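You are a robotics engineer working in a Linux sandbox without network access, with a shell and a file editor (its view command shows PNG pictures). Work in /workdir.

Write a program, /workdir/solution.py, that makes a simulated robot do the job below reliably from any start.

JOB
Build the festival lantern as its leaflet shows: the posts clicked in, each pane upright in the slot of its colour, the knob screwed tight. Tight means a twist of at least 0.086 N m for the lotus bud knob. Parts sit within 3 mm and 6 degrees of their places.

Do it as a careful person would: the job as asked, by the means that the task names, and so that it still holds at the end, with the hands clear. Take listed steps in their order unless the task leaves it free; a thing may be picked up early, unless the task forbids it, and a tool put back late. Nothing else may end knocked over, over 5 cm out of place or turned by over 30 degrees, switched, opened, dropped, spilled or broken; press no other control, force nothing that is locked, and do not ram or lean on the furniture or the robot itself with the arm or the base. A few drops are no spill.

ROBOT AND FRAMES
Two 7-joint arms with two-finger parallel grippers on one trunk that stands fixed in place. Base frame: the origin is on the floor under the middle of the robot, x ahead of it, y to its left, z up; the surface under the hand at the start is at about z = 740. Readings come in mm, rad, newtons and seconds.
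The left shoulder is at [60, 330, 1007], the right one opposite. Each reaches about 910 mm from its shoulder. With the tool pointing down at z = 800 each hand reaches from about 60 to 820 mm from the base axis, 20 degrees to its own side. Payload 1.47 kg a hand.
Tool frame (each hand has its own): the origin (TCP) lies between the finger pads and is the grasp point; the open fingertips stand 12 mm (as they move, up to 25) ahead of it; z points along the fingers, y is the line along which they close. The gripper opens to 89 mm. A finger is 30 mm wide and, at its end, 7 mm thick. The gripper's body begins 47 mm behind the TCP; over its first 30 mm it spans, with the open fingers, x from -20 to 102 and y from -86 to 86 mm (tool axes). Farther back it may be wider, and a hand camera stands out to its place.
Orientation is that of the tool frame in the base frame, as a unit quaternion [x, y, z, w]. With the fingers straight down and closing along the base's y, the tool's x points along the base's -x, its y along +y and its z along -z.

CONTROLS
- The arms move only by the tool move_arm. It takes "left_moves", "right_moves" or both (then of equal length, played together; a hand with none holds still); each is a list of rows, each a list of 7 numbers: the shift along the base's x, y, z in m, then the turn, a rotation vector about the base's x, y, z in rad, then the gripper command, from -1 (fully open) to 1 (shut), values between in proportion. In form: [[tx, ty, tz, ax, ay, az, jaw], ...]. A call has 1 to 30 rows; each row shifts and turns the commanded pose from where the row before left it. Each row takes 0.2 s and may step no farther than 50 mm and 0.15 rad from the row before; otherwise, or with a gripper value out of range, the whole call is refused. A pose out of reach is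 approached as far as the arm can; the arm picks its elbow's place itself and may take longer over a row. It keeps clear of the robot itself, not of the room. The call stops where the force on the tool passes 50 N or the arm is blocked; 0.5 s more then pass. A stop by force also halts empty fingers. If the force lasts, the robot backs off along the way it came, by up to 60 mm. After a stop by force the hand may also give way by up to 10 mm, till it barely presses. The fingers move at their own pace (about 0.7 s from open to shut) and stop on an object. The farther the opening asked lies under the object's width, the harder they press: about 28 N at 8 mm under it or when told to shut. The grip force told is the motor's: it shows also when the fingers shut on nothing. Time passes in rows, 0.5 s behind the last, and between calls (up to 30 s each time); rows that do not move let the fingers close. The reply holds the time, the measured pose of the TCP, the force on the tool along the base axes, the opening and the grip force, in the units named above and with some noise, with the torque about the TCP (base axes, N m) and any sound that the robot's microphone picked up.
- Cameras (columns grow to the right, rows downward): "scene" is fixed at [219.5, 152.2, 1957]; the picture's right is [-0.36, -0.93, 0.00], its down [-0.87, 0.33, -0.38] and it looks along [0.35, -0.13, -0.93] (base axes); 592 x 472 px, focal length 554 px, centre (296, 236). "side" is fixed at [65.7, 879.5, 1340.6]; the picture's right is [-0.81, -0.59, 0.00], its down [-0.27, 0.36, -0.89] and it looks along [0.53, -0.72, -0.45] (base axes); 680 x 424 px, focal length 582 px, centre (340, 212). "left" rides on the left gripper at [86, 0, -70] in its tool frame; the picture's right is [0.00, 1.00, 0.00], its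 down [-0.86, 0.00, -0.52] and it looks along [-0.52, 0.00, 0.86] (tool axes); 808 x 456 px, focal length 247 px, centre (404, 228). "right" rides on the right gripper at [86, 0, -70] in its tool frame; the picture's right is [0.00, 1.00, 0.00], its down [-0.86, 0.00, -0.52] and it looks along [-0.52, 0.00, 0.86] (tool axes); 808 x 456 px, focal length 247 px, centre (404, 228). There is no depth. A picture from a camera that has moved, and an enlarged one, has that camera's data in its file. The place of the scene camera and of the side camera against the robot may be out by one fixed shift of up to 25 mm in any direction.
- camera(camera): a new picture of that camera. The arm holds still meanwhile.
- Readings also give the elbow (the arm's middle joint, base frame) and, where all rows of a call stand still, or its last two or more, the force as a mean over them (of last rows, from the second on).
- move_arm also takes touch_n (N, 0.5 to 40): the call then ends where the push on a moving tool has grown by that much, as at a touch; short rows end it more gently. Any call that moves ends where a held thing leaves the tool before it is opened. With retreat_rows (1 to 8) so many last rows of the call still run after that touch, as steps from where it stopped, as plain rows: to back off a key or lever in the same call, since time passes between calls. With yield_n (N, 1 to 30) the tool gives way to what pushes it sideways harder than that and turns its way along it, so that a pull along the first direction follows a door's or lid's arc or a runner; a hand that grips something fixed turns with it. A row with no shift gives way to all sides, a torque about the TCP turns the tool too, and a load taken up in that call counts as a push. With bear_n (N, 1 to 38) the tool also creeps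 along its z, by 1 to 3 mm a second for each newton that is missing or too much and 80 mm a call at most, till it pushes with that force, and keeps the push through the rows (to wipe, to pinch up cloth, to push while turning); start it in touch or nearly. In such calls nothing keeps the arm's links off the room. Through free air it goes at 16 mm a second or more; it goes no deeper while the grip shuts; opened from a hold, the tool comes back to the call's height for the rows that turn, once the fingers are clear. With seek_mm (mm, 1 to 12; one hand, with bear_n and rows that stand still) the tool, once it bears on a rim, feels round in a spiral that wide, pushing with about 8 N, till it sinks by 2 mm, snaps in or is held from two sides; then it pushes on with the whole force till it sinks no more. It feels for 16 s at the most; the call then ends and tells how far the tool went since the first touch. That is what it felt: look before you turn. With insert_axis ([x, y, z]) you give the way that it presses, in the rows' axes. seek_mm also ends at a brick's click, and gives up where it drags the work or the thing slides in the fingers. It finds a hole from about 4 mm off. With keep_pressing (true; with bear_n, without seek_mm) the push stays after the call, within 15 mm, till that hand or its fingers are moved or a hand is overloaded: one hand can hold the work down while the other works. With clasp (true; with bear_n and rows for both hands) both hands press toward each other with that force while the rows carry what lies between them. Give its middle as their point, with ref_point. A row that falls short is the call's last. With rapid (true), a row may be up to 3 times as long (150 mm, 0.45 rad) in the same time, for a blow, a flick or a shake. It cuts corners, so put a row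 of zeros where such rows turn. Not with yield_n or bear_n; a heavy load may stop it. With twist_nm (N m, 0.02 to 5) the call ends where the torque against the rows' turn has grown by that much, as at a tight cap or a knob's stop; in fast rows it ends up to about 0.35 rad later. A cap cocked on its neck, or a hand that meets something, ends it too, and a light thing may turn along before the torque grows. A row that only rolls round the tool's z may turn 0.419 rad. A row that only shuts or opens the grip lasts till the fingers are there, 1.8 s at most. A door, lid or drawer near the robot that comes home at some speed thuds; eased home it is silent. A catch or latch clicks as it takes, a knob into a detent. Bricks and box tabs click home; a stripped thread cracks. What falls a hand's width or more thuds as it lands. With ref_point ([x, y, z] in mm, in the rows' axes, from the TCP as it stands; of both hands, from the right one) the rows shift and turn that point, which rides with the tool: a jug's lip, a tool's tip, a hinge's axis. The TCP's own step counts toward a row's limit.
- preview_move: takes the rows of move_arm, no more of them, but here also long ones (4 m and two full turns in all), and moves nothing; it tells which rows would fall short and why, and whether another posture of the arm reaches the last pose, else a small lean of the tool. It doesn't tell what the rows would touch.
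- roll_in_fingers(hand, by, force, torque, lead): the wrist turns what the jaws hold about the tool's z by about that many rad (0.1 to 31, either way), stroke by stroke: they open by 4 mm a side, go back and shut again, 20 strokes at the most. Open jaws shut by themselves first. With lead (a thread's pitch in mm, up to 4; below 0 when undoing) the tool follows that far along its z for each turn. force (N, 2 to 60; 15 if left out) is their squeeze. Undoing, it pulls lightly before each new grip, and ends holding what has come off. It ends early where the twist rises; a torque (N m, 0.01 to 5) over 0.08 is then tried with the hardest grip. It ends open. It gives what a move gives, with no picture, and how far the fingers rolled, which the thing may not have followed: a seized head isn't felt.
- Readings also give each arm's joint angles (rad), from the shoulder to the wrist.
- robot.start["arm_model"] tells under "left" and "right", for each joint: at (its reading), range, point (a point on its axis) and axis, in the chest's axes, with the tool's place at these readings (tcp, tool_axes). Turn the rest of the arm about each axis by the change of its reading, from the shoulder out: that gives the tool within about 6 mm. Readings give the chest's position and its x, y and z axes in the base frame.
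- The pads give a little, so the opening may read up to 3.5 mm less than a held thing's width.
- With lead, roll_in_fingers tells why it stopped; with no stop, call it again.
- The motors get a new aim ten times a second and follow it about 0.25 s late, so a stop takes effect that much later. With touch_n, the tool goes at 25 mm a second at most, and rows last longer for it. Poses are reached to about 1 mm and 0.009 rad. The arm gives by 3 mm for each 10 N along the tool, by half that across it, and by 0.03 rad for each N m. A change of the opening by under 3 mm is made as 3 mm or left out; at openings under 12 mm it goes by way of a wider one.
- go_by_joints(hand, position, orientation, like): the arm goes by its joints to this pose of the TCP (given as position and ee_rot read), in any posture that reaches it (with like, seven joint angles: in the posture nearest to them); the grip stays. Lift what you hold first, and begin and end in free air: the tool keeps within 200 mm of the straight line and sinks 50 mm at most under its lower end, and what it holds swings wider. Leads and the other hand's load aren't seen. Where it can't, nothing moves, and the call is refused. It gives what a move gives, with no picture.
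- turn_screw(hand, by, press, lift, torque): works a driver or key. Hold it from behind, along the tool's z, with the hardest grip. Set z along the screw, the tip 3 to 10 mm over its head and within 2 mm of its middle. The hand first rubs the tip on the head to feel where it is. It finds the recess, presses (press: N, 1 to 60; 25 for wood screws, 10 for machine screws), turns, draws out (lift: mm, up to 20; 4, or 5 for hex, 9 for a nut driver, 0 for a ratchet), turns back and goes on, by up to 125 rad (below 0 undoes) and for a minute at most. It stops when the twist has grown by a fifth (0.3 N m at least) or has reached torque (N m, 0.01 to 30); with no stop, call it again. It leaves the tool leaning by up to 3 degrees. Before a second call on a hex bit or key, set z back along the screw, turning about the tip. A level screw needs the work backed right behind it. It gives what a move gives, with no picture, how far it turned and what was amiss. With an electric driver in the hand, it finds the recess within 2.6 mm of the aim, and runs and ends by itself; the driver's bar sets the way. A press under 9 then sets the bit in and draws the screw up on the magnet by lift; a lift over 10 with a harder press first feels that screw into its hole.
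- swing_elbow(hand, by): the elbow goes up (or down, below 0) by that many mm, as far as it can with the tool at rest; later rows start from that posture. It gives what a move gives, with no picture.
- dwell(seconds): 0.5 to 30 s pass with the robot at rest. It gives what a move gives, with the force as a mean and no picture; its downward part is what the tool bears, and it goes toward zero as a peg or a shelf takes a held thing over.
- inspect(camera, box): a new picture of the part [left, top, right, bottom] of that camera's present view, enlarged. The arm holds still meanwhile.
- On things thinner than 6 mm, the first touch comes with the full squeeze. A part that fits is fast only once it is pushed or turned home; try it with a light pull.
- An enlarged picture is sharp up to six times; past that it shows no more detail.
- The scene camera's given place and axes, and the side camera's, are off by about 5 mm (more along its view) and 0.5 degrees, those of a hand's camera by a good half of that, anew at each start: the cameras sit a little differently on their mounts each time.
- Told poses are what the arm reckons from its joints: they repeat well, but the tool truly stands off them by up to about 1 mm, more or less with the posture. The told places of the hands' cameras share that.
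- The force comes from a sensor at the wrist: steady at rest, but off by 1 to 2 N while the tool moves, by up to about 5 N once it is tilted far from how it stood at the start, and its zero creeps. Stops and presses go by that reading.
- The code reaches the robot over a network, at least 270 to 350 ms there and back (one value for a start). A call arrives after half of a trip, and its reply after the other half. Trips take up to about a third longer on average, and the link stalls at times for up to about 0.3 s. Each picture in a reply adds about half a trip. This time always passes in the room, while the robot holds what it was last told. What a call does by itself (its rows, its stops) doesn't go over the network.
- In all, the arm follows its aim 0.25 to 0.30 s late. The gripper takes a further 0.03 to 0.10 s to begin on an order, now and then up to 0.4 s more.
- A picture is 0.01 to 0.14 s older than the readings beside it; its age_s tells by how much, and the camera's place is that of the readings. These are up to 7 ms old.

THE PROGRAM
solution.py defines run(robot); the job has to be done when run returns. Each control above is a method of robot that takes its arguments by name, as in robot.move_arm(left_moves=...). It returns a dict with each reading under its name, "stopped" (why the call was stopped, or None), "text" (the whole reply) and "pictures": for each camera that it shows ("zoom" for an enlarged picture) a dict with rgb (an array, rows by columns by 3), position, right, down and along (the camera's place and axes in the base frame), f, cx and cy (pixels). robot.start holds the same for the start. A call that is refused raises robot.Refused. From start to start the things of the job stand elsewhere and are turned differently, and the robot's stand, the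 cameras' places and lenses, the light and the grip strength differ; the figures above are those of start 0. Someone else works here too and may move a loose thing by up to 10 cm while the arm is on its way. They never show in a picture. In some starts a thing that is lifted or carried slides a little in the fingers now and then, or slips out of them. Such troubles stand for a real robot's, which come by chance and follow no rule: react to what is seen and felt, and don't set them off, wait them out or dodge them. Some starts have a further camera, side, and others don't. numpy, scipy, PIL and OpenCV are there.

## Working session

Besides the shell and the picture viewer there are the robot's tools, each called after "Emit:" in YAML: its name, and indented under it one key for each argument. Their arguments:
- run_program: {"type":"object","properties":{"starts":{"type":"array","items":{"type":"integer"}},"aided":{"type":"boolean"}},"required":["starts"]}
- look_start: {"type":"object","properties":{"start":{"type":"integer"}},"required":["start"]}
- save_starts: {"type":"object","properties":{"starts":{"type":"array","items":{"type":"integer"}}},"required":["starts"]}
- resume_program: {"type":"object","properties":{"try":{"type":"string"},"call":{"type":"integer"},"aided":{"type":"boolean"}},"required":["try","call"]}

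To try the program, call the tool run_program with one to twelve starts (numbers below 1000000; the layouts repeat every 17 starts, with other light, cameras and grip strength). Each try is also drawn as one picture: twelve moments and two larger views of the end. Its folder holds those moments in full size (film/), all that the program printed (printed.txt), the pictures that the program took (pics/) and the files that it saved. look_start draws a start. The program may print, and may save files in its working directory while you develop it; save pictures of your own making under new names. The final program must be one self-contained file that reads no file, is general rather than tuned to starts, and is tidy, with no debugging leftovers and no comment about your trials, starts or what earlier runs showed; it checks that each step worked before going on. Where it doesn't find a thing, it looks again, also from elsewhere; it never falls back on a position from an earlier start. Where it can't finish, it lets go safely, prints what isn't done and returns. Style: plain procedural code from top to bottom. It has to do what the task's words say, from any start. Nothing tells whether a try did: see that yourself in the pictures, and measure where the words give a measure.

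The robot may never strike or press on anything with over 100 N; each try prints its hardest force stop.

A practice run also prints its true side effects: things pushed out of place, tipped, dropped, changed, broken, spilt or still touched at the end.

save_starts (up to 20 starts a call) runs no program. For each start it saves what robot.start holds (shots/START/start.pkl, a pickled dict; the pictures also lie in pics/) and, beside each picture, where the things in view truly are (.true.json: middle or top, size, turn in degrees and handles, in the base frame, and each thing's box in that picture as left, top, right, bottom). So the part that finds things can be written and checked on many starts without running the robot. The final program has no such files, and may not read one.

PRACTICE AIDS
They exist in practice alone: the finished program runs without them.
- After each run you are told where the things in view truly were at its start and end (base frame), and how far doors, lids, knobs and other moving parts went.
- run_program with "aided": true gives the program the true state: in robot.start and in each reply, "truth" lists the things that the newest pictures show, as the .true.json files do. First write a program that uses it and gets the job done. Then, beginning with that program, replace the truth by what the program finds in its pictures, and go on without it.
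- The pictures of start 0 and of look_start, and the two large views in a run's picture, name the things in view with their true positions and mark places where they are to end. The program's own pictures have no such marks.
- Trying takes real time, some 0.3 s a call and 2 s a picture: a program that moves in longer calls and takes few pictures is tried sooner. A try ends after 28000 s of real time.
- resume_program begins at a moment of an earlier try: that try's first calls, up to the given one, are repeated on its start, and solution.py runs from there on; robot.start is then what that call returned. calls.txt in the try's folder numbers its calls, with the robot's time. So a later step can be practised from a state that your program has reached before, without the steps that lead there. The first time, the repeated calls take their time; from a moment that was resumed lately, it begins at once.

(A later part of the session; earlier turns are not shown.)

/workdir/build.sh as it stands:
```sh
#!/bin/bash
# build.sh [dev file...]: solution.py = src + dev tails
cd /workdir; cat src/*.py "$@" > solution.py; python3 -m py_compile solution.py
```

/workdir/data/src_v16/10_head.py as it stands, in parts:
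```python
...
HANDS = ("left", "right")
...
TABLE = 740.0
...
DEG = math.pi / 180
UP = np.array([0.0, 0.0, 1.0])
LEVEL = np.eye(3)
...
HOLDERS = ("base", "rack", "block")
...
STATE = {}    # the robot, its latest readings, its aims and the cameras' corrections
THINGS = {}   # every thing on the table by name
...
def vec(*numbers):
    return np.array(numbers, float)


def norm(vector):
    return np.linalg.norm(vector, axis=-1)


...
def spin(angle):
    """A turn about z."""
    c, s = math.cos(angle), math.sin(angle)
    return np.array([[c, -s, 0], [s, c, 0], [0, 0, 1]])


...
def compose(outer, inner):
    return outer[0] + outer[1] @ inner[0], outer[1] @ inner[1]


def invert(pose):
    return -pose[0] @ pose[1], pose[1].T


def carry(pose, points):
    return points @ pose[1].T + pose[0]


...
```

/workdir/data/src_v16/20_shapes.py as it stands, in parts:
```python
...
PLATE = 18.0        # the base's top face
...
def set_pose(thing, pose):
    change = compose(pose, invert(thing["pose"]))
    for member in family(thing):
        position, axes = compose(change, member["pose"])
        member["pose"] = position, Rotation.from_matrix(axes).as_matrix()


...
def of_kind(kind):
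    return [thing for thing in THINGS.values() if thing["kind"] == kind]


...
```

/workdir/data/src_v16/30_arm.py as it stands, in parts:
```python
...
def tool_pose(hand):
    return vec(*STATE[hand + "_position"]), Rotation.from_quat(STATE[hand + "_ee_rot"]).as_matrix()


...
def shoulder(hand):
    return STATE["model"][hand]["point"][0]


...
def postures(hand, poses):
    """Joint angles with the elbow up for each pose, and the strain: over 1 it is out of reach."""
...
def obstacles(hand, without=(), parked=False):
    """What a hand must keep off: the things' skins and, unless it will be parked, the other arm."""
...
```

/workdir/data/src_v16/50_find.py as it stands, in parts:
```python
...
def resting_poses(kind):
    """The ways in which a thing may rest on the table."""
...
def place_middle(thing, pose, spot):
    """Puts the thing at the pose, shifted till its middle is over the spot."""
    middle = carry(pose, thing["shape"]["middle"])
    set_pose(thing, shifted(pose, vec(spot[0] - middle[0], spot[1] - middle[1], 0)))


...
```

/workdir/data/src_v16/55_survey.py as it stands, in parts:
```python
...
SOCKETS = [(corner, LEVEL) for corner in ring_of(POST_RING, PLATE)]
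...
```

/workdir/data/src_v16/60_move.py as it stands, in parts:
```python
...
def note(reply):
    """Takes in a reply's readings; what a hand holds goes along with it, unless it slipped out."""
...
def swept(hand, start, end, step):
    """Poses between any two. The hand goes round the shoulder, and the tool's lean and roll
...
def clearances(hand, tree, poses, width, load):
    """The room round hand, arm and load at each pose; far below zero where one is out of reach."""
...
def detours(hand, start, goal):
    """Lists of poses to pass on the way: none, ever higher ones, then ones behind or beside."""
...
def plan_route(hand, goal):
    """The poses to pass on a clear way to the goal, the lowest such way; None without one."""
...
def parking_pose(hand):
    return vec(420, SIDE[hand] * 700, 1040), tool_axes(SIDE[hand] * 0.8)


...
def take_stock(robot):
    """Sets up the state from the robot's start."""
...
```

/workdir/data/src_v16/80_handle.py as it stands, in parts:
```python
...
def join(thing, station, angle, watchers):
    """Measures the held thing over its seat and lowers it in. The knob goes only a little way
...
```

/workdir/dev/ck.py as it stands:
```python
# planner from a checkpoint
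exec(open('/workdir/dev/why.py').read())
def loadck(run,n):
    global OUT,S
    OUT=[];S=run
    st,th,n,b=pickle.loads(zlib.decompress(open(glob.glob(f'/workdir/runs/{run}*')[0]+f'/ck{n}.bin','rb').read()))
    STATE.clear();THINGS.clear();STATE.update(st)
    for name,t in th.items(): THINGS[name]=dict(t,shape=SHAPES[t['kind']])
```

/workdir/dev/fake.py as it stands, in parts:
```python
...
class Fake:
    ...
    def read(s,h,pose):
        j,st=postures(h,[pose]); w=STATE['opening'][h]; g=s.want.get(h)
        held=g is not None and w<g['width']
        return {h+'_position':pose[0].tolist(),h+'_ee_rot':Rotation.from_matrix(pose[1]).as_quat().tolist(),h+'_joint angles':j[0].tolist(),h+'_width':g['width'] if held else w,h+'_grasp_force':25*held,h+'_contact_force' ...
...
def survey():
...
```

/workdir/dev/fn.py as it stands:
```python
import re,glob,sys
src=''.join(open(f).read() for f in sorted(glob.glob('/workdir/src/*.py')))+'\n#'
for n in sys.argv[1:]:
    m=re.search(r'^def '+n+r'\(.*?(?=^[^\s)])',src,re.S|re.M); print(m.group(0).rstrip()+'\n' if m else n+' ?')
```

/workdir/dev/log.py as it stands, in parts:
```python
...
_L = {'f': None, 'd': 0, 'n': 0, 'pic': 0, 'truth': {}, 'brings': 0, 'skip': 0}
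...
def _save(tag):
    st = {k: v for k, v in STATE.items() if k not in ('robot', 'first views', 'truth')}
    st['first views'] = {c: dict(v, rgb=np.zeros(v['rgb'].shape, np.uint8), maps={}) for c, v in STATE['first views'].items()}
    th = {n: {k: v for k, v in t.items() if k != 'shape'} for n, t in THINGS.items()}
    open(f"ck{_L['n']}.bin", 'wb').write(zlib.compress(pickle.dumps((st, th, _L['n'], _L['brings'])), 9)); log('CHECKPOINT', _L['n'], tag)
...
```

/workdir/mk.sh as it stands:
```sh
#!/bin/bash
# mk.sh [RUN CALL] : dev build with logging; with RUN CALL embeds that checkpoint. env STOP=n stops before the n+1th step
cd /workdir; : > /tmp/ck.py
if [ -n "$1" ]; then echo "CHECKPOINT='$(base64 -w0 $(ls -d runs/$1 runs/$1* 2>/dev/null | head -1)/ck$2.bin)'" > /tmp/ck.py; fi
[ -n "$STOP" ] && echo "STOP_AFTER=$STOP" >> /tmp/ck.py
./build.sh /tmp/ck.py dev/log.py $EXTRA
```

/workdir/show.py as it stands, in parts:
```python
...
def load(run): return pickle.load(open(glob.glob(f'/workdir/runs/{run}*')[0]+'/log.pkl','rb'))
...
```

```bash
cd /workdir && diff data/src_v14/60_move.py src/60_move.py | head -5; for f in 30_arm 70_plan; do diff data/src_v14/$f.py src/$f.py; done; cat src/60_move.py
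```

```text
167c167,168
<     """Takes the hand to a pose by a clear way. False if it did not get there."""
---
>     """Takes the hand to a pose by a clear way. False if it did not get there. It lifts off what
>     it bumps into, and then feels its way for a while."""
# ---------------------------------------------------------------- moving

def is_gripped(hand, grip):
    """Whether the fingers press on something about as wide as the grip has it."""
    off = STATE[hand + "_width"] - grip["width"]
    return (STATE[hand + "_grasp_force"] > 3 and STATE[hand + "_width"] > 1
            and -1 - grip["slack"] < off < grip["slack"])


def still_holds(hand, grip):
    """Whether something still keeps the fingers from the opening asked."""
    return STATE["opening"][hand] + 1.2 < STATE[hand + "_width"] < grip["width"] + grip["slack"]


def note(reply):
    """Takes in a reply's readings; what a hand holds goes along with it, unless it slipped out."""
    STATE.update({key: value for key, value in reply.items() if key != "pictures"})
    for hand in HANDS:
        for thing in riders(hand):
            set_pose(thing, compose(tool_pose(hand), thing["in hand"]))
            if not still_holds(hand, thing["grip"]):
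                thing.update(host=None, lost=True)


def force_on(hand):
    return vec(*STATE[hand + "_contact_force"])


def fell_short():
    return "out of reach" in STATE["text"]


def play(hand, poses, **options):
    """Leads the hand's aim through the poses, a row for each. False if it did not get through."""
    jaw = float(np.clip(1 - 2 * STATE["opening"][hand] / OPEN, -1, 1))
    for first in range(0, len(poses), 30):
        rows = []
        for position, axes in poses[first:first + 30]:
            aim = STATE["aim"][hand]
            rows.append([*((position - aim[0]) / 1000).tolist(),
                         *turn_of(axes @ aim[1].T).round(6).tolist(), jaw])
            STATE["aim"][hand] = position, axes
        try:
            note(STATE["robot"].move_arm(**{hand + "_moves": rows}, **options))
        except STATE["robot"].Refused:
            STATE["stopped"] = "refused"
        if STATE["stopped"] or fell_short():
            STATE["aim"][hand] = tool_pose(hand)
            return False
    return True


def stand_still(hand, rows=1, **options):
    return play(hand, [STATE["aim"][hand]] * rows, **options)


def set_opening(hand, width):
    STATE["opening"][hand] = width
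    stand_still(hand)


def straight(start, end, step=40.0):
    """Poses along the straight way between two poses that are turned much alike."""
    rotation = turn_of(end[1] @ start[1].T)
    count = int(max(norm(end[0] - start[0]) / step, norm(rotation) / 0.12)) + 1
    return [(start[0] + t * (end[0] - start[0]), turn(t * rotation) @ start[1])
            for t in np.arange(1, count + 1) / count]


def swept(hand, start, end, step):
    """Poses between any two. The hand goes round the shoulder, and the tool's lean and roll
    change apart, so that neither shoulder nor wrist flips."""
    ends = []
    for pose in (start, end):
        bearing, lean, roll = split_axes(hand, pose)
        ends.append(np.r_[(pose[0] - shoulder(hand)) @ spin(bearing), bearing, lean, roll])
    change = ends[1] - ends[0]
    length = norm(change[:3]) + abs(change[3]) * max(norm(end[:2]) for end in ends)
    angle = abs(change[3] + change[7]) + norm(change[4:7]) * (1 + 0.5 * abs(change[3]))
    count = int(max(length, 330 * angle, 165 * abs(change[7])) / step) + 1
    return [(shoulder(hand) + spin(p[3]) @ p[:3], spin(p[3]) @ turn(p[4:7]) @ tool_axes(p[7]))
            for p in ends[0] + np.outer(np.arange(1, count + 1) / count, change)]


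def go(hand, goal, **options):
    """A short straight move, steered by where the hand really is."""
    now, aim = tool_pose(hand), STATE["aim"][hand]
    end = aim[0] + goal[0] - now[0], goal[1] @ now[1].T @ aim[1]
    return play(hand, straight(aim, end), **options)


def off_goal(hand, goal):
    """How far the hand is from a pose, with its turn taken at an arm of 100 mm."""
    now = tool_pose(hand)
    return max(norm(now[0] - goal[0]), 100 * norm(turn_of(now[1] @ goal[1].T)))


def eased(hand, goal):
    """A goal drawn a little toward the hand: the joints stick, so full corrections overshoot."""
    error = goal[0] - tool_pose(hand)[0]
    return shifted(goal, -np.clip(0.6 * error, -0.35, 0.35))


def go_exactly(hand, goal, within=0.8, **options):
    for _ in range(3):
        if off_goal(hand, goal) > within and not go(hand, eased(hand, goal), **options):
            return False
    return off_goal(hand, goal) < 3


def clearances(hand, tree, poses, width, load):
    """The room round hand, arm and load at each pose; far below zero where one is out of reach."""
    joints, strain = postures(hand, poses)
    if strain.max() > max(1.03, postures(hand, [tool_pose(hand)])[1][0] + 0.03):
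        return np.full(len(poses), -99.0)
    gaps = arm_gaps(tree, hand, joints)
    for k, pose in enumerate(poses):
        gaps[k] = min(gaps[k], hand_gap(tree, pose, width), *table_gaps(pose, width))
        if len(load):
            points = carry(pose, load)
            gaps[k] = min(gaps[k], load_gap(tree, points), points[:, 2].min() - TABLE)
    return gaps


def raised(hand, pose, height, by_leaning):
    """The pose lifted to a height and, to stay in reach there, drawn in or leant outward."""
    pose = shifted(pose, max(height - pose[0][2], 0) * UP)
    outward = spin(split_axes(hand, pose)[0]) @ vec(1, 0, 0)
    options = [(pose[0], turn(0.08 * k * np.cross(outward, UP)) @ pose[1]) if by_leaning
               else shifted(pose, -15 * k * outward) for k in range(12)]
    return options[np.argmin(np.maximum(postures(hand, options)[1], 0.85))]


def detours(hand, start, goal):
    """Lists of poses to pass on the way: none, ever higher ones, then ones behind or beside."""
    yield []
    for height, by_leaning in itertools.product(range(860, 1200, 45), (False, True)):
        if height > min(start[0][2], goal[0][2]) + 15:
            yield [raised(hand, pose, height, by_leaning) for pose in (start, goal)]
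    for back, aside, pose in itertools.product((60, 0, 120), (200, 0), (goal, start)):
        stops = [backed(pose, back), shifted(backed(pose, back), vec(0, SIDE[hand] * aside, 0))]
        yield stops[::-1] if pose is goal else stops


def plan_route(hand, goal):
    """The poses to pass on a clear way to the goal, the lowest such way; None without one."""
    start, best = tool_pose(hand), (0.0, None)
    held = [member for thing in riders(hand) for member in family(thing)]
    load = carry(invert(start), skin_of(held))
    load, tree = load[thinned(len(load), 500)], obstacles(hand, held)
    width = STATE[hand + "_width"] if held else STATE["opening"][hand]
    at_ends = [max(clearances(hand, tree, [pose], width, load)[0], 1) for pose in (start, goal)]
    for stops in detours(hand, start, goal):
        stops = [start, *stops, goal]
        poses = [pose for a, b in zip(stops, stops[1:]) for pose in swept(hand, a, b, 14)]
        positions = np.array([pose[0] for pose in poses])
        wanted = np.min([0.75 * gap + 0.12 * norm(positions - end[0])
                         for gap, end in zip(at_ends, (start, goal))], axis=0).clip(max=22)
        share = (clearances(hand, tree, poses, width, load) / wanted).min()
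        if share >= 1:
            return stops[1:]
        best = max(best, (share, stops[1:]), key=lambda pair: pair[0])
    return best[1] if best[0] > 0.4 else None


def follow_route(hand, goal):
    """Takes the hand to a pose by a clear way. False if it did not get there. It lifts off what
    it bumps into, and then feels its way for a while."""
    stops = plan_route(hand, goal)
    if stops is None:
        return False
    poses = []
    for start, end in zip([STATE["aim"][hand]] + stops, stops):
        poses += swept(hand, start, end, 40) + [end]
    wary = any(STATE["time"] - moment < 90 for moment in STATE["bumps"])
    through = play(hand, poses, **({"touch_n": 10} if wary else {}))
    if norm(force_on(hand)) > 11 or any(why in str(STATE["stopped"]) for why in ("force", "block")):
        STATE["bumps"].append(STATE["time"])
        STATE["aim"][hand] = tool_pose(hand)
        go(hand, shifted(tool_pose(hand), 10 * UP), touch_n=10)
        return False
    if through and off_goal(hand, goal) > 4:
        STATE["aim"][hand] = tool_pose(hand)
    return through and go_exactly(hand, goal, 1.5)


def parking_pose(hand):
    return vec(420, SIDE[hand] * 700, 1040), tool_axes(SIDE[hand] * 0.8)


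def drift(hand):
    """How far each joint is from the elbow-up posture that the plans count on."""
    return np.abs(postures(hand, [tool_pose(hand)])[0][0] - STATE[hand + "_joint angles"])


def is_wound_up(hand):
    """Whether shoulder or wrist have turned over, or the wrist is so straight that it may."""
    off = drift(hand)
    return off[0] > 0.9 or off[4] > 1.2 or STATE[hand + "_joint angles"][5] < 0.3


def unwind(hand):
    """Takes an arm that is stuck, by its joints, to an easy posture high over where it is. The
    hand swings wide on that way, so it is lifted first."""
    go(hand, raised(hand, tool_pose(hand), 1060, False), touch_n=10)
    outward = (tool_pose(hand)[0] - shoulder(hand)) * (1, 1, 0)
    spot = shoulder(hand) + unit(outward) * np.clip(norm(outward), 400, 520)
    return go_by_joints(hand, (vec(*spot[:2], 1060), tool_axes(heading(outward))))


def park(hand):
    """Takes the hand out of the way of the other and of the cameras, and unwinds its arm."""
    goal = parking_pose(hand)
    if off_goal(hand, goal) > 10 and not follow_route(hand, goal):
        if STATE["stopped"]:
            return False
        stuck = fell_short() or postures(hand, [tool_pose(hand)])[1][0] > 1
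        if stuck and norm(tool_pose(hand)[0] - goal[0]) >= 200 and unwind(hand):
            follow_route(hand, goal)
    if norm(tool_pose(hand)[0] - goal[0]) < 200 and (drift(hand).max() > 0.4
                                                     or off_goal(hand, goal) > 10):
        go_by_joints(hand, goal)
    return off_goal(hand, goal) < 10


def travel(hand, goal):
    """Takes the hand to a pose, by way of its parking place where the arm must be unwound."""
    if not riders(hand) and norm(goal[0] - tool_pose(hand)[0]) > 100 and is_wound_up(hand):
        park(hand)
    if follow_route(hand, goal):
        return True
    return (not STATE["stopped"] and is_wound_up(hand) and park(hand)
            and follow_route(hand, goal))


def go_by_joints(hand, goal):
    """Brings the arm to a pose in free air, in the elbow-up posture."""
    like = postures(hand, [goal])[0][0]
    try:
        note(STATE["robot"].go_by_joints(
            hand=hand, position=goal[0].tolist(), like=like.tolist(),
            orientation=Rotation.from_matrix(goal[1]).as_quat().tolist()))
    except STATE["robot"].Refused:
        return False
    STATE["aim"][hand] = tool_pose(hand)
    return off_goal(hand, goal) < 10


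def take_stock(robot):
    """Sets up the state from the robot's start."""
    STATE.clear()
    THINGS.clear()
    draw_shapes()
    note(robot.start)
    read_arm_model(robot.start)
    STATE.update({"robot": robot, "gains": {}, "bumps": [], "opening": dict.fromkeys(HANDS, OPEN),
                  "aim": {hand: tool_pose(hand) for hand in HANDS},
                  "mounts": dict.fromkeys(robot.start["pictures"], ORIGIN)})
    STATE["first views"] = {camera: make_view(camera, picture)
                            for camera, picture in robot.start["pictures"].items()}
```

```bash
cd /workdir && cat dev/fake.py | cut -c1-220; ls runs/047_start82/pics | tail -36 | grep json | tr '\n' ' '; ls runs/047_start85/pics | grep json | tail -28 | tr '\n' ' '; cat runs/047_start85/pics/$(ls runs/047_start85/pics | grep json | tail -1)
```

```text
# kinematic dry run with perfect sight: tests planning and routes only
exec(open('/workdir/dev/off.py').read())
KN={0:(404,46),1:(769,64),2:(503,155),3:(787,76),4:(498,35),5:(740,246),6:(761,66),7:(495,305),8:(521,356),9:(503,175),10:(731,213),11:(435,167),12:(513,253),13:(493,366),14:(760,120),15:(398,99),16:(432,358)}
LF={0:(807,307),1:(942,194),2:(835,289),3:(923,257),4:(952,304),5:(967,237),6:(961,314),7:(933,261),8:(914,358),9:(890,289),10:(935,335),11:(928,360),12:(951,296),13:(944,306),14:(919,258),15:(838,362),16:(936,328)}
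class Fake:
    Refused=ValueError
    def __init__(s,d): s.start=d; s.t=0; s.want={}
    def read(s,h,pose):
        j,st=postures(h,[pose]); w=STATE['opening'][h]; g=s.want.get(h)
        held=g is not None and w<g['width']
        return {h+'_position':pose[0].tolist(),h+'_ee_rot':Rotation.from_matrix(pose[1]).as_quat().tolist(),h+'_joint angles':j[0].tolist(),h+'_width':g['width'] if held else w,h+'_grasp_force':25*held,h+'_contact_force'
    def move_arm(s,**k):
        h='left' if 'left_moves' in k else 'right'; rows=np.array(k[h+'_moves']); s.t+=.2*len(rows)+.85
        assert norm(rows[:,:3]).max()<.05 and norm(rows[:,3:6]).max()<.15,(norm(rows[:,:3]).max(),norm(rows[:,3:6]).max())
        return s.read(h,STATE['aim'][h])
    def go_by_joints(s,hand,position,orientation,like): return s.read(hand,(vec(*position),Rotation.from_quat(orientation).as_matrix()))
    def roll_in_fingers(s,hand,**k): return s.read(hand,STATE['aim'][hand])
def survey():
    list_things(); T=truth(S); g=np.random.default_rng(SEED); J=lambda: g.uniform(-JIT,JIT,2)
    N={'lantern base':'base','lantern lamp':'lamp','shadow drum':'drum','top frame':'frame','lantern roof':'roof'}
    P=pickle.load(open('data/layouts.pkl','rb'))[S]
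    for k,(x,y,a) in P.items(): set_pose(THINGS[k],(vec(x,y,TABLE),spin(a*DEG)))
    r=resting_poses('knob')[0]; place_middle(THINGS['knob'],(r[0],spin(g.uniform(0,6.28))@r[1]),KN[S]); place_middle(THINGS['leaflet'],(vec(0,0,TABLE),LEVEL),LF[S])
    for t in THINGS.values(): t['lost']=False
    ps=sorted(of_kind('pane'),key=lambda p:p['pose'][0][0])
    for p,c in zip(ps,'green orange red blue purple yellow'.split()): p['colour']=c
    STATE['slots']=dict(zip(PANE_ORDER,SLOTS[::-1])); return True
def refresh(*a): pass
def look_at(*a): return True
def look_at_joint(*a): return True
def photo(*a): return None
def look_over_panes(): return True
def look_over_lantern(): return True
def stand_free(*a): pass
def fit_seated(t,st,v):
    set_pose(t,(seat_pose(st)[0],t['pose'][1])); t.update(host=st['host'],station=st,lost=False); return True
def screw(*a): return True
def lower(thing,station):
    h=thing['host']; go(h,shifted(tool_pose(h),-height_over(thing,station)*UP)); return True
def insert(thing,station,angle): go(thing['host'],tool_over(thing,station,angle,0)); return True
_w=watch
def watch(*a):
    ok=_w(*a)
    if not ok: OUT.append('NOWATCH')
    elif os.environ.get('WV'): OUT.append(str(np.round(tool_pose(a[0])[0]-seat_pose(a[2])[0]).astype(int).tolist()).replace(' ','')+'%.1f'%STATE[a[0]+'_joint angles'][1])
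    return ok
def press(*a): return True
def find_missing():
    l=[t['name'] for t in THINGS.values() if t['lost']]
    if l: OUT.append('LOST'+str(l)); return False
    return True
def check_seat(t,st): return fit_seated(t,st,None)
_g=grasp
def grasp(thing,hand,grip,angle):
    STATE['robot'].want[hand]=grip; ok=_g(thing,hand,grip,angle)
    OUT.append(f"{thing['name'].replace(' ','')[:5] if thing['kind'] not in('post','pane') else thing['kind'][:2]}{hand[0].upper()}{grip.get('tilt','F')}{'e' if grip['width']==59 else ''}{'' if ok else '!'}"); return ok
_t=travel
def travel(h,g):
    ok=_t(h,g)
    if not ok: OUT.append('NOROUTE')
    return ok
JIT=0;SEED=0
if __name__=='__main__':
  for S in eval(sys.argv[1]):
    SEED=S+100*int(sys.argv[2]); OUT=[]; t0=time.time(); R=Fake(pickle.load(open(f'shots/{S}/start.pkl','rb'))); take_stock(R)
    for h in HANDS: go_by_joints(h,parking_pose(h))
    u=build(); print(S,f'{time.time()-t0:.0f}s sim{R.t:.0f}',u or 'OK',THINGS['base']['pose'][0][:2].round(),' '.join(OUT),flush=True)
386_zoom.json 395_left.json 396_zoom.json 397_zoom.json 400_left.json 401_zoom.json 417_zoom.json 418_zoom.json 419_scene.json 420_scene.json 421_scene.json 422_scene.json 423_scene.json 424_scene.json 425_scene.json 426_scene.json 427_scene.json 428_scene.json 522_zoom.json 528_zoom.json 534_zoom.json 541_zoom.json 547_zoom.json 553_zoom.json 556_zoom.json 557_zoom.json 558_scene.json 559_zoom.json 560_scene.json 561_zoom.json 562_scene.json 563_zoom.json 564_scene.json 565_zoom.json 566_scene.json 567_zoom.json 568_scene.json 569_zoom.json 570_scene.json 571_zoom.json 572_scene.json 573_zoom.json 574_scene.json 575_zoom.json 576_scene.json 577_zoom.json {"position": [673.6, -325.1, 1914.1], "right": [0.9556, 0.2947, 0.0], "down": [0.2896, -0.9389, -0.1862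], "along": [-0.0549, 0.1779, -0.9825], "f": 2280.5, "cx": 107.8, "cy": -53.8, "age_s": 0.068}
```

```bash
cd /workdir && cat > dev/t29.py <<'EOF'
exec(open('/workdir/dev/fake.py').read().split("if __name__")[0])
def hand_from(run,n):
    c=json.load(open(glob.glob(f'runs/{run}/pics/{n:03d}_*.json')[0])); cam=(vec(*c['position']),np.array([c['right'],c['down'],c['along']]).T)
    R=np.array([[0,1,0],[-.8572,0,-.515],[-.515,0,.8572]]).T
    p,a=compose(cam,invert((vec(86,0,-70),R))); return p,Rotation.from_matrix(a).as_matrix()
def setup(run,S_,picL,picR,base,posts_in):
    global S,R,OUT; S=S_; OUT=[]; R=Fake(pickle.load(open(f'shots/{S}/start.pkl','rb'))); take_stock(R); survey()
    set_pose(THINGS['base'],(vec(*base[:2],TABLE),spin(base[2]*DEG)))
    for h,n in (('left',picL),('right',picR)):
        pose=hand_from(run,n); note(R.read(h,pose)); STATE['aim'][h]=pose; print(h,pose[0],pose[1][:,2],np.array(STATE[h+'_joint angles']),postures(h,[pose])[1])
    return
def mountall(k):
    b=THINGS['base']; l=THINGS['lamp']; d=THINGS['drum']
    set_pose(l,compose(b['pose'],(PLATE*UP,LEVEL))); l['host']='base'; set_pose(d,compose(l['pose'],(38*UP,LEVEL))); d['host']='lamp'
    so=sorted(SOCKETS,key=lambda s:-norm(carry(b['pose'],s[0])-shoulder('left')))
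    for s,p in list(zip(so,sorted(of_kind('post'),key=lambda p:norm(p['pose'][0]-shoulder('left')))))[:k]:
        set_pose(p,compose(b['pose'],s)); p['host']='base'
    r=resting_poses('knob')[0]; place_middle(THINGS['knob'],r,(480,-230))
def routes():
    for h in HANDS:
        tree=obstacles(h); print(h,'gap now',clearances(h,tree,[tool_pose(h)],STATE['opening'][h],np.zeros((0,3))),'park route',plan_route(h,parking_pose(h)) is not None)
        st=tool_pose(h); goal=parking_pose(h); out=[]
        for stops in detours(h,st,goal):
            stops=[st,*stops,goal]; poses=[p for a,b in zip(stops,stops[1:]) for p in swept(h,a,b,14)]
            c=clearances(h,tree,poses,STATE['opening'][h],np.zeros((0,3))); out.append(f'{c.min():.0f}@{c.argmin()}')
        print('  ',' '.join(out))
if __name__=='__main__':
    setup('047_start82',82%17,417,418,(513,-3,-96),5); mountall(5); STATE['opening']['left']=27; routes()
    setup('047_start85',0,557,556,(509,-17,-101),6); mountall(6); STATE['opening']['right']=20; routes()
EOF
python3 dev/t29.py 2>&1 | cut -c1-260
```

```text
left [522.11  77.95 941.54] [-0.01 -0.   -1.  ] [0.5  0.21 0.   1.85 0.   1.08 0.  ] [0.]
right [ 599.55 -140.02  929.23] [-0.26  0.71 -0.66] [-0.01  0.56  0.06  1.54  0.78  1.43 -0.95] [0.01]
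left gap now [26.68] park route True
   26@0 39@0 39@0 38@0 38@0 39@0 39@0 39@0 39@0 39@0 39@0 -99@0 38@0 26@0 38@0 -99@0 24@2 26@0 26@2 -99@0 39@0 27@0 39@0
right gap now [22.6] park route True
   23@0 32@0 32@0 35@0 35@0 36@0 36@0 35@0 35@0 35@0 35@0 35@0 35@0 -99@0 28@0 24@0 28@0 -99@0 21@1 23@0 23@0 -99@0 -99@0 25@0 28@0
left [350.77  15.45 930.72] [ 0.42 -0.09 -0.9 ] [ 0.96 -0.28 -0.04  2.56 -0.56  0.59 -0.67] [0.28]
right [578.09 -29.96 936.59] [ 0.  0. -1.] [ 0.52  0.46  0.    1.52  0.    1.16 -0.85] [0.05]
left gap now [40.] park route True
   26@19 31@21 31@21 40@0 40@0 40@0 40@0 29@24 29@24 22@23 22@23 24@26 24@26 -99@0 -99@0 31@19 40@0 -99@0 -99@0 26@19 26@21 -99@0 40@0 38@18 40@0
right gap now [32.09] park route True
   23@1 40@0 40@0 40@0 40@0 40@0 40@0 40@0 40@0 40@0 40@0 -99@0 40@0 24@1 40@0 -99@0 19@3 23@1 23@3 -99@0 40@0 26@1 40@0
```

```bash
cd /workdir && python3 - <<'EOF'
import cv2,glob,numpy as np
def g(run,n): return cv2.resize(cv2.imread(glob.glob(f'runs/{run}/pics/{n:03d}_*.png')[0]),(500,340))
a=np.hstack([g('047_start85',n) for n in (556,557,559)]); b=np.hstack([g('047_start82',n) for n in (417,418,419)])
cv2.imwrite('/tmp/v.png',np.vstack([a,b]))
EOF
```

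```text
(no output)
```

View /tmp/v.png

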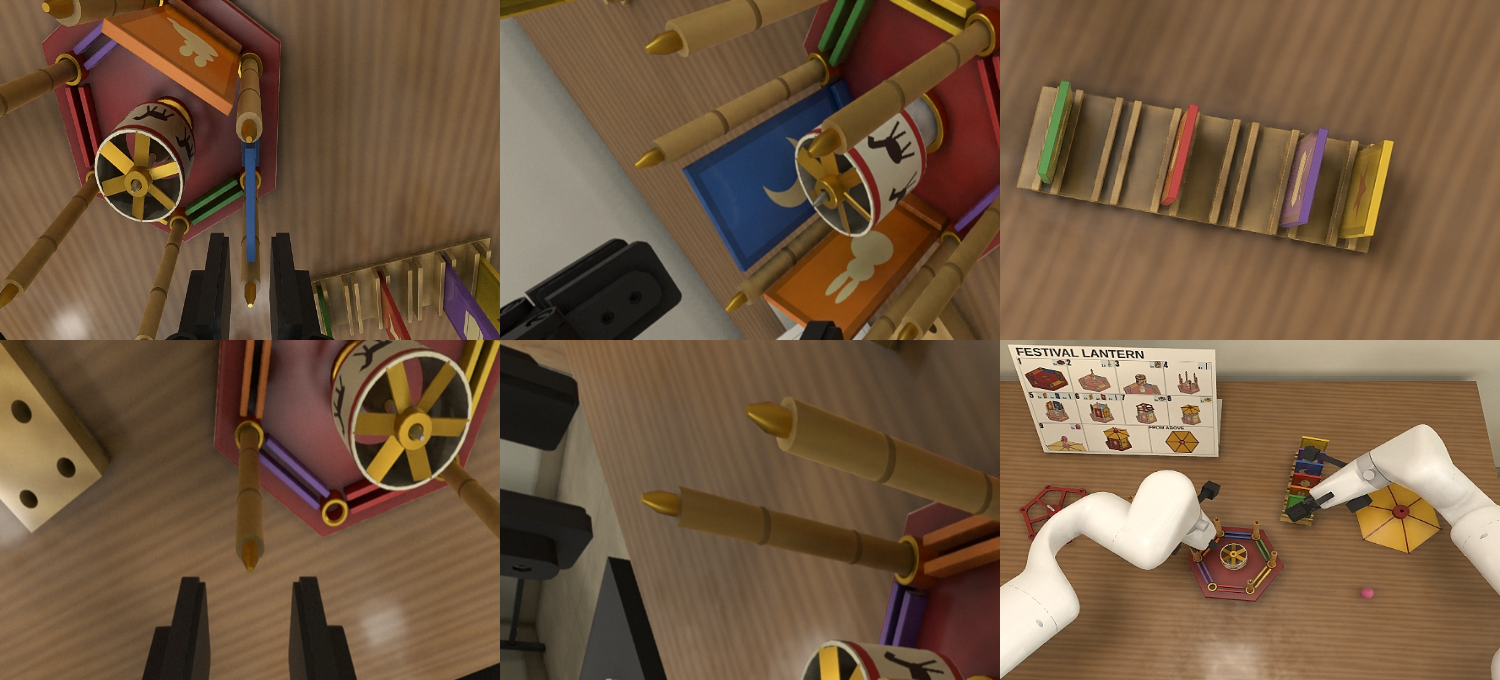

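```bash
cd /workdir && python3 - <<'EOF'
import cv2,glob,numpy as np,os,json
fs=sorted(glob.glob('runs/047_start75/pics/*.png')); fs=[f for f in fs if 170<=int(os.path.basename(f)[:3])<=330]
fs=[f for f in fs if json.load(open(f[:-3]+'json'))['position'][2]<1300][:24]
ims=[]
for f in fs:
    im=cv2.resize(cv2.imread(f),(320,200)); cv2.putText(im,os.path.basename(f)[:-4]+str(np.round(json.load(open(f[:-3]+'json'))['position']).astype(int)),(3,14),0,.45,(0,255,255),1); ims.append(im)
while len(ims)%4: ims.append(ims[0]*0)
cv2.imwrite('/tmp/v.png',np.vstack([np.hstack(ims[i:i+4]) for i in range(0,len(ims),4)]))
EOF
```

```text
(no output)
```

View /tmp/v.png

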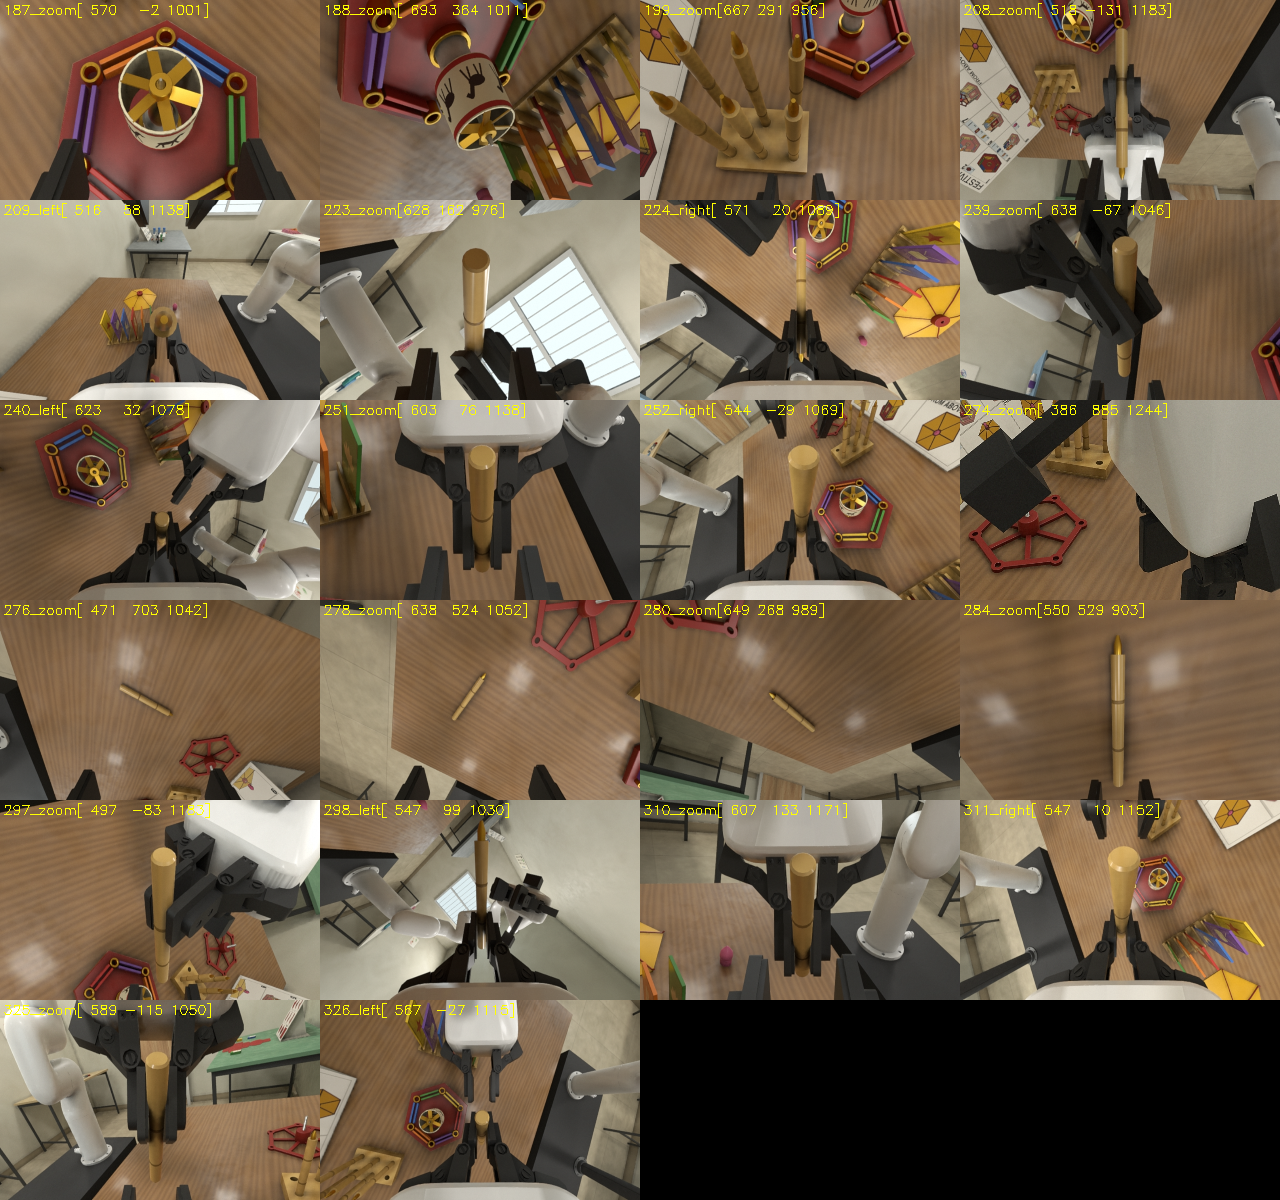

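```bash
cd /workdir && for f in 10_head 20_shapes 30_arm 40_vision 50_find 55_survey 70_plan; do diff data/src_v14/$f.py src/$f.py; done; cat src/55_survey.py | sed -n 1,140p; python3 dev/fn.py plan_slide
```

```text
25a26
> HOLDERS = ("base", "rack", "block")
189c189
<                     "station": None, "stations": []}
---
>                     "station": None, "stations": [], "turned": 0.0}
54a55,62
> def find_twist(thing, views):
>     """Turns a six-sided thing about its hub as the views show it best."""
>     if thing["shape"]["fold"] == 6:
>         turns = np.outer(span(30 * DEG, DEG), thing["pose"][1][:, 2])
>         scores = sum(sweep(thing, view, np.zeros((1, 3)), turns, 2.0, 150, 250) for view in views)
>         set_pose(thing, pivoted(thing["pose"], turn(turns[scores.argmax()]), pivot_of(thing)))
> 
> 
57c65
<     The knob may be anywhere up its thread."""
---
>     The knob may be anywhere up its thread, and the roof may have spun on its stud."""
64c72
<         find_lean(thing, views)
---
>         (find_twist if thing["kind"] == "roof" else find_lean)(thing, views)
199a208
>                      "roof": ([0.7, 0.7, 0.3], [2.0, 2.0, 1.0]),
# ---------------------------------------------------------------- the survey

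BLOCK_HOLES = [(hole, LEVEL) for hole in grid((-40, 0, 40), (-20, 20), [5])]
RACK_SLOTS = [(vec(0, 35 * k - 87.5, 6), LEVEL) for k in range(6)]
SOCKETS = [(corner, LEVEL) for corner in ring_of(POST_RING, PLATE)]
SLOTS = [(spin((60 * k + 30) * DEG) @ vec(SLOT_RING, 0, PLATE), spin((60 * k + 120) * DEG))
         for k in range(6)]


def fixed_cameras():
    return [camera for camera in ("scene", "side") if camera in STATE["mounts"]]


def loose_things():
    return [thing for thing in THINGS.values() if thing["host"] is None]


def list_things():
    for kind in ("leaflet", "base", "roof", "frame", "rack", "block", "drum", "lamp", "knob"):
        add_thing(kind, kind)
    for k, (hole, slot) in enumerate(zip(BLOCK_HOLES, RACK_SLOTS)):
        for kind, holder, seat in (("post", "block", hole), ("pane", "rack", slot)):
            thing = add_thing(f"{kind} {k + 1}", kind, seat, holder)
            thing["station"] = holder_station(holder, seat)


def lookouts():
    """Views to search in, one after the other: the fixed cameras, then the hands from above."""
    for camera in fixed_cameras():
        yield photo(camera)
    for hand in HANDS:
        park(hand)
    for camera in fixed_cameras():
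        yield photo(camera)
    for hand in HANDS:
        for x, y in ((480, 120), (640, 120), (640, 400), (400, 400)):
            if travel(hand, (vec(x, SIDE[hand] * y, 1090), tool_axes(0, 0.5))):
                yield photo(hand)
        park(hand)


def find_lost(things):
    """Searches for those of the things that are lost, from one place after another."""
    views = lookouts()
    while any(thing["lost"] for thing in things):
        view = next(views, None)
        if view is None:
            return False
        for thing in things:
            if thing["lost"]:
                find(thing, view)
    return True


def find_twist(thing, views):
    """Turns a six-sided thing about its hub as the views show it best."""
    if thing["shape"]["fold"] == 6:
        turns = np.outer(span(30 * DEG, DEG), thing["pose"][1][:, 2])
        scores = sum(sweep(thing, view, np.zeros((1, 3)), turns, 2.0, 150, 250) for view in views)
        set_pose(thing, pivoted(thing["pose"], turn(turns[scores.argmax()]), pivot_of(thing)))


def fit_seated(thing, station, views):
    """Fits a thing that should be at a station, and what carries it. False if it is not there.
    The knob may be anywhere up its thread, and the roof may have spun on its stud."""
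    fold, fits = thing["shape"]["fold"], []
    turned = heading((seat_pose(station)[1].T @ thing["pose"][1])[:, 0])
    turned -= wrap(turned, 2 * math.pi / fold) if fold else 0
    for gap in (0, 2, 4, 6) if thing["kind"] == "knob" else (0,):
        set_pose(thing, compose(seat_pose(station), (gap * UP, spin(turned))))
        thing.update(host=station["host"], station=station, lost=False)
        (find_twist if thing["kind"] == "roof" else find_lean)(thing, views)
        thing["host"] = None
        fit(views, [resting(root_of(THINGS[station["host"]]), 2.0), in_holder(thing)])
        fits.append((evidence([thing], views)[0], thing["pose"]))
    set_pose(thing, max(fits, key=lambda pair: pair[0])[1])
    there = borne_out([thing], views)
    thing.update(host=station["host"] if there else None, lost=not there)
    if there:
        level_out(root_of(thing))
    return there


def level_out(thing):
    """Sets a thing and its riders to the heights at which they must rest, if they are near them.
    The arm knows heights better than pictures tell them."""
    rest = seat_pose(thing["station"]) if thing["host"] else at_rest(thing, thing["pose"])
    drop = thing["pose"][0][2] - rest[0][2]
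    if abs(drop) < 1.5:
        set_pose(thing, shifted(thing["pose"], -drop * UP))
    for rider in riders(thing["name"]):
        level_out(rider)


def share_in_sight(view, things):
    """How much of what the view could show of the things is not hidden by anything else."""
    clear = dict(view, grippers={}, balls=np.zeros((0, 4)), alone=True)
    return len(edges_in_sight(view, things, 9999)[0]) / max(
        len(edges_in_sight(clear, things, 9999)[0]), 1) * in_picture(view, skin_of(things)).mean()


def refresh(reach=5.0, least=5.0):
    """Checks in the scene camera that the loose things in sight still are where they were."""
    view = photo("scene")
    for thing in loose_things():
        if thing["lost"] or is_askew(thing) or share_in_sight(view, family(thing)) < 0.7:
            continue
        before = thing["pose"]
        if not settle_on(thing, view, [before], reach, 0.03):
            close = photo("scene", room_round(family(thing), 20))
            if not (close and settle_on(thing, close, [before], reach, 0.03)):
                find(thing, view, middle_of(thing), 140)
        if norm(thing["pose"][0] - before[0]) < least:
            set_pose(thing, before)


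def sight_base(camera):
    """The base's pose as a camera shows it, free in every way, with the weights of that pose."""
    base = THINGS["base"]
    start, view = base["pose"], photo(camera, room_round([base], 30))
    if view is None or share_in_sight(view, [base]) < 0.4:
        return []
    search(base, [view], 35, 0.1)
    found, best, sighting = base["pose"], 0.0, []
    for depth in span(8 if camera in HANDS else 24, 4 if camera in HANDS else 12):
        set_pose(base, shifted(found, depth * unit(found[0] - view["told"][0])))
        spread = fit([view], [(base, base["pose"][0], freedom([15] * 3, [1.0] * 3))],
                     (3, 2.5, 1.5, 1.0, 0.7, 0.7, 0.7))
        spread += np.linalg.inv(freedom([0.4] * 3, [0.1] * 3))
        share = evidence([base], [view])[0]
        if share > best and borne_out([base], [view]):
            best, sighting = share, [(view, compose(invert(eye_of(view)), base["pose"]),
                                      np.linalg.cholesky(np.linalg.inv(spread)).T)]
    set_pose(base, start)
    return sighting


def solve_mounts(sightings):
    """Sets how each camera really sits, so that all sightings agree on one base on the table."""
    cameras, base = list(STATE["mounts"]), THINGS["base"]
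def plan_slide(thing, spot):
    """The hand, grip and turn with which a thing is best slid to a spot, unturned."""
    best, way = (math.inf, None, None, 0.0), straight(thing["pose"], (spot, thing["pose"][1]), 70)
    for hand in HANDS:
        tree = obstacles(hand, family(thing), parked=True)
        whole = obstacles(hand, parked=True)
        for grip, angle in itertools.product(grips_of(thing["kind"]), np.arange(6) * 60 * DEG):
            cost = grip["cost"] + best_stance(hand, whole, thing, thing["pose"], 0,
                                              dict(grip, width=grip["opening"]), [angle])[0]
            if cost < best[0]:
                cost += max(best_stance(hand, tree, thing, pose, 0, grip, [angle])[0]
                            for pose in way)
            if cost < best[0]:
                best = cost, hand, grip, angle
    return best[1:]
```

```bash
cd /workdir && cat > dev/x_stuck.py <<'EOF'

_pm = plan_move
def plan_move(thing, goals):
    r = _pm(thing, goals)
    if thing['kind'] in ('post', 'pane') and thing['host'] in HOLDERS and (r is None or r[0] is None):
        _save('noplan'); print('NOPLAN', thing['name'], _L['n']); raise SystemExit
    return r
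_pk = park
def park(hand):
    r = _pk(hand)
    if not r:
        _save('nopark ' + hand); print('NOPARK', hand, _L['n'], STATE['stopped']); _L['np'] = _L.get('np', 0) + 1
        if _L['np'] > 2: raise SystemExit
    return r
EOF
STOP=15 EXTRA=dev/x_stuck.py ./mk.sh
```

```text
(no output)
```

Emit:
run_program:
  starts: [75,82,85]

```text
start 75: the program ran to its end; ended at 335 s after 158 calls; force stops 0; side effects: none; picture: runs/048_start75/film.png
truly, at the start (base frame, mm): lantern base middle [611.0, 42.0, 756.0], turned -78.0 degrees; lantern lamp middle [805.0, 9.0, 790.0], turned -93.0 degrees; shadow drum middle [922.0, -166.0, 768.0], turned -81.0 degrees; carp pane middle [642.0, -180.0, 805.0], turned -78.0 degrees; star pane middle [745.0, -159.0, 805.0], turned -78.0 degrees; lotus pane middle [574.0, -195.0, 805.0], turned -78.0 degrees; moon pane middle [677.0, -173.0, 805.0], turned -78.0 degrees; hare pane middle [608.0, -188.0, 805.0], turned -78.0 degrees; drum pane middle [711.0, -166.0, 805.0], turned -78.0 degrees; top frame middle [716.0, 426.0, 772.0], turned 89.0 degrees; lantern roof middle [676.0, -401.0, 762.0], turned 16.0 degrees; lantern post middle [674.0, 246.0, 813.0], turned -86.0 degrees; lantern post middle [714.0, 249.0, 813.0], turned -86.0 degrees; lantern post middle [754.0, 252.0, 813.0], turned -86.0 degrees; lantern post middle [677.0, 206.0, 813.0], turned -86.0 degrees; lantern post middle [717.0, 209.0, 813.0], turned -86.0 degrees
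truly, at the end (base frame, mm): lantern base middle [611.0, 42.0, 756.0], turned -78.0 degrees; lantern lamp middle [610.0, 42.0, 808.0], turned -35.0 degrees; shadow drum middle [610.0, 42.0, 822.0], turned -54.0 degrees; carp pane middle [642.0, -180.0, 805.0], turned -78.0 degrees; star pane middle [745.0, -159.0, 805.0], turned -78.0 degrees; lotus pane middle [574.0, -195.0, 805.0], turned -78.0 degrees; moon pane middle [677.0, -173.0, 805.0], turned -78.0 degrees; hare pane middle [608.0, -188.0, 805.0], turned -78.0 degrees; drum pane middle [711.0, -166.0, 805.0], turned -78.0 degrees; top frame middle [716.0, 426.0, 772.0], turned 89.0 degrees; lantern roof middle [676.0, -401.0, 762.0], turned 16.0 degrees; lantern post middle [674.0, 246.0, 813.0], turned -86.0 degrees; lantern post middle [714.0, 249.0, 813.0], turned -86.0 degrees; lantern post middle [754.0, 252.0, 813.0], turned -86.0 degrees; lantern post middle [677.0, 206.0, 813.0], turned -86.0 degrees; lantern post middle [717.0, 209.0, 813.0], turned -86.0 degrees
slide_base FAILED #152-155 0s; NOPLAN post 2 158
cpu 51s calls 158 time 326

start 82: the program ran to its end; ended at 681 s after 376 calls; force stops 0; side effects: none; picture: runs/048_start82/film.png
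truly, at the start (base frame, mm): lantern base middle [671.0, 50.0, 756.0], turned -95.0 degrees; lantern lamp middle [500.0, 223.0, 790.0], turned -8.0 degrees; shadow drum middle [458.0, 93.0, 768.0], turned -29.0 degrees; carp pane middle [708.0, -158.0, 805.0], turned -102.0 degrees; star pane middle [810.0, -180.0, 805.0], turned -102.0 degrees; lotus pane middle [639.0, -144.0, 805.0], turned -102.0 degrees; moon pane middle [742.0, -166.0, 805.0], turned -102.0 degrees; hare pane middle [673.0, -151.0, 805.0], turned -102.0 degrees; drum pane middle [776.0, -173.0, 805.0], turned -102.0 degrees; top frame middle [651.0, 404.0, 772.0], turned 143.0 degrees; lantern roof middle [643.0, -374.0, 762.0], turned 9.0 degrees; lantern post middle [563.0, 243.0, 813.0], turned -86.0 degrees; lantern post middle [603.0, 246.0, 813.0], turned -86.0 degrees; lantern post middle [643.0, 248.0, 813.0], turned -86.0 degrees; lantern post middle [565.0, 203.0, 813.0], turned -86.0 degrees; lantern post middle [605.0, 206.0, 813.0], turned -86.0 degrees
truly, at the end (base frame, mm): lantern base middle [513.0, 1.0, 756.0], turned -96.0 degrees; lantern lamp middle [513.0, 1.0, 808.0], turned -55.0 degrees; shadow drum middle [514.0, 1.0, 822.0], turned 10.0 degrees; carp pane middle [708.0, -158.0, 805.0], turned -102.0 degrees; star pane middle [810.0, -180.0, 805.0], turned -102.0 degrees; lotus pane middle [652.0, -71.0, 773.0], turned 79.0 degrees; moon pane middle [742.0, -165.0, 805.0], turned -102.0 degrees; hare pane middle [673.0, -151.0, 805.0], turned -102.0 degrees; drum pane middle [776.0, -173.0, 805.0], turned -102.0 degrees; top frame middle [651.0, 404.0, 772.0], turned 143.0 degrees; lantern roof middle [643.0, -374.0, 762.0], turned 9.0 degrees; lantern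 post middle [577.0, -46.0, 826.0], turned -89.0 degrees; lantern post middle [586.0, 33.0, 826.0], turned -80.0 degrees; lantern post middle [521.0, 80.0, 826.0], turned -66.0 degrees; lantern post middle [504.0, -79.0, 826.0], turned -116.0 degrees; lantern post middle [440.0, -32.0, 826.0], turned -115.0 degrees
NOPLAN post 5 376
cpu 87s calls 376 time 679

start 85: the program ran to its end; ended at 844 s after 483 calls; force stops 0; side effects: none; picture: runs/048_start85/film.png
truly, at the start (base frame, mm): lantern base middle [665.0, -49.0, 756.0], turned -99.0 degrees; lantern lamp middle [495.0, -113.0, 790.0], turned -7.0 degrees; shadow drum middle [849.0, -13.0, 768.0], turned -159.0 degrees; carp pane middle [695.0, -237.0, 805.0], turned -85.0 degrees; star pane middle [800.0, -228.0, 805.0], turned -85.0 degrees; lotus pane middle [626.0, -243.0, 805.0], turned -85.0 degrees; moon pane middle [730.0, -234.0, 805.0], turned -85.0 degrees; hare pane middle [661.0, -240.0, 805.0], turned -85.0 degrees; drum pane middle [765.0, -231.0, 805.0], turned -85.0 degrees; top frame middle [579.0, 365.0, 772.0], turned 167.0 degrees; lantern roof middle [574.0, -524.0, 762.0], turned 31.0 degrees; lantern post middle [598.0, 175.0, 813.0], turned -79.0 degrees; lantern post middle [638.0, 183.0, 813.0], turned -79.0 degrees; lantern post middle [677.0, 191.0, 813.0], turned -79.0 degrees; lantern post middle [606.0, 136.0, 813.0], turned -79.0 degrees; lantern post middle [646.0, 144.0, 813.0], turned -79.0 degrees
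truly, at the end (base frame, mm): lantern base middle [510.0, -16.0, 756.0], turned -101.0 degrees; lantern lamp middle [510.0, -17.0, 808.0], turned -16.0 degrees; shadow drum middle [510.0, -17.0, 822.0], turned -175.0 degrees; carp pane middle [695.0, -237.0, 805.0], turned -85.0 degrees; star pane middle [800.0, -228.0, 805.0], turned -85.0 degrees; lotus pane middle [626.0, -243.0, 805.0], turned -85.0 degrees; moon pane middle [577.0, -29.0, 817.0], turned -101.0 degrees; hare pane middle [555.0, 37.0, 817.0], turned 139.0 degrees; drum pane middle [765.0, -231.0, 805.0], turned -85.0 degrees; top frame middle [579.0, 365.0, 772.0], turned 167.0 degrees; lantern roof middle [574.0, -524.0, 762.0], turned 31.0 degrees; lantern post middle [571.0, -68.0, 826.0], turned -89.0 degrees; lantern post middle [495.0, -95.0, 826.0], turned -108.0 degrees; lantern post middle [434.0, -43.0, 826.0], turned -85.0 degrees; lantern post middle [585.0, 10.0, 826.0], turned -85.0 degrees; lantern post middle [525.0, 63.0, 826.0], turned -85.0 degrees
cpu 67s calls 483 time 843
```

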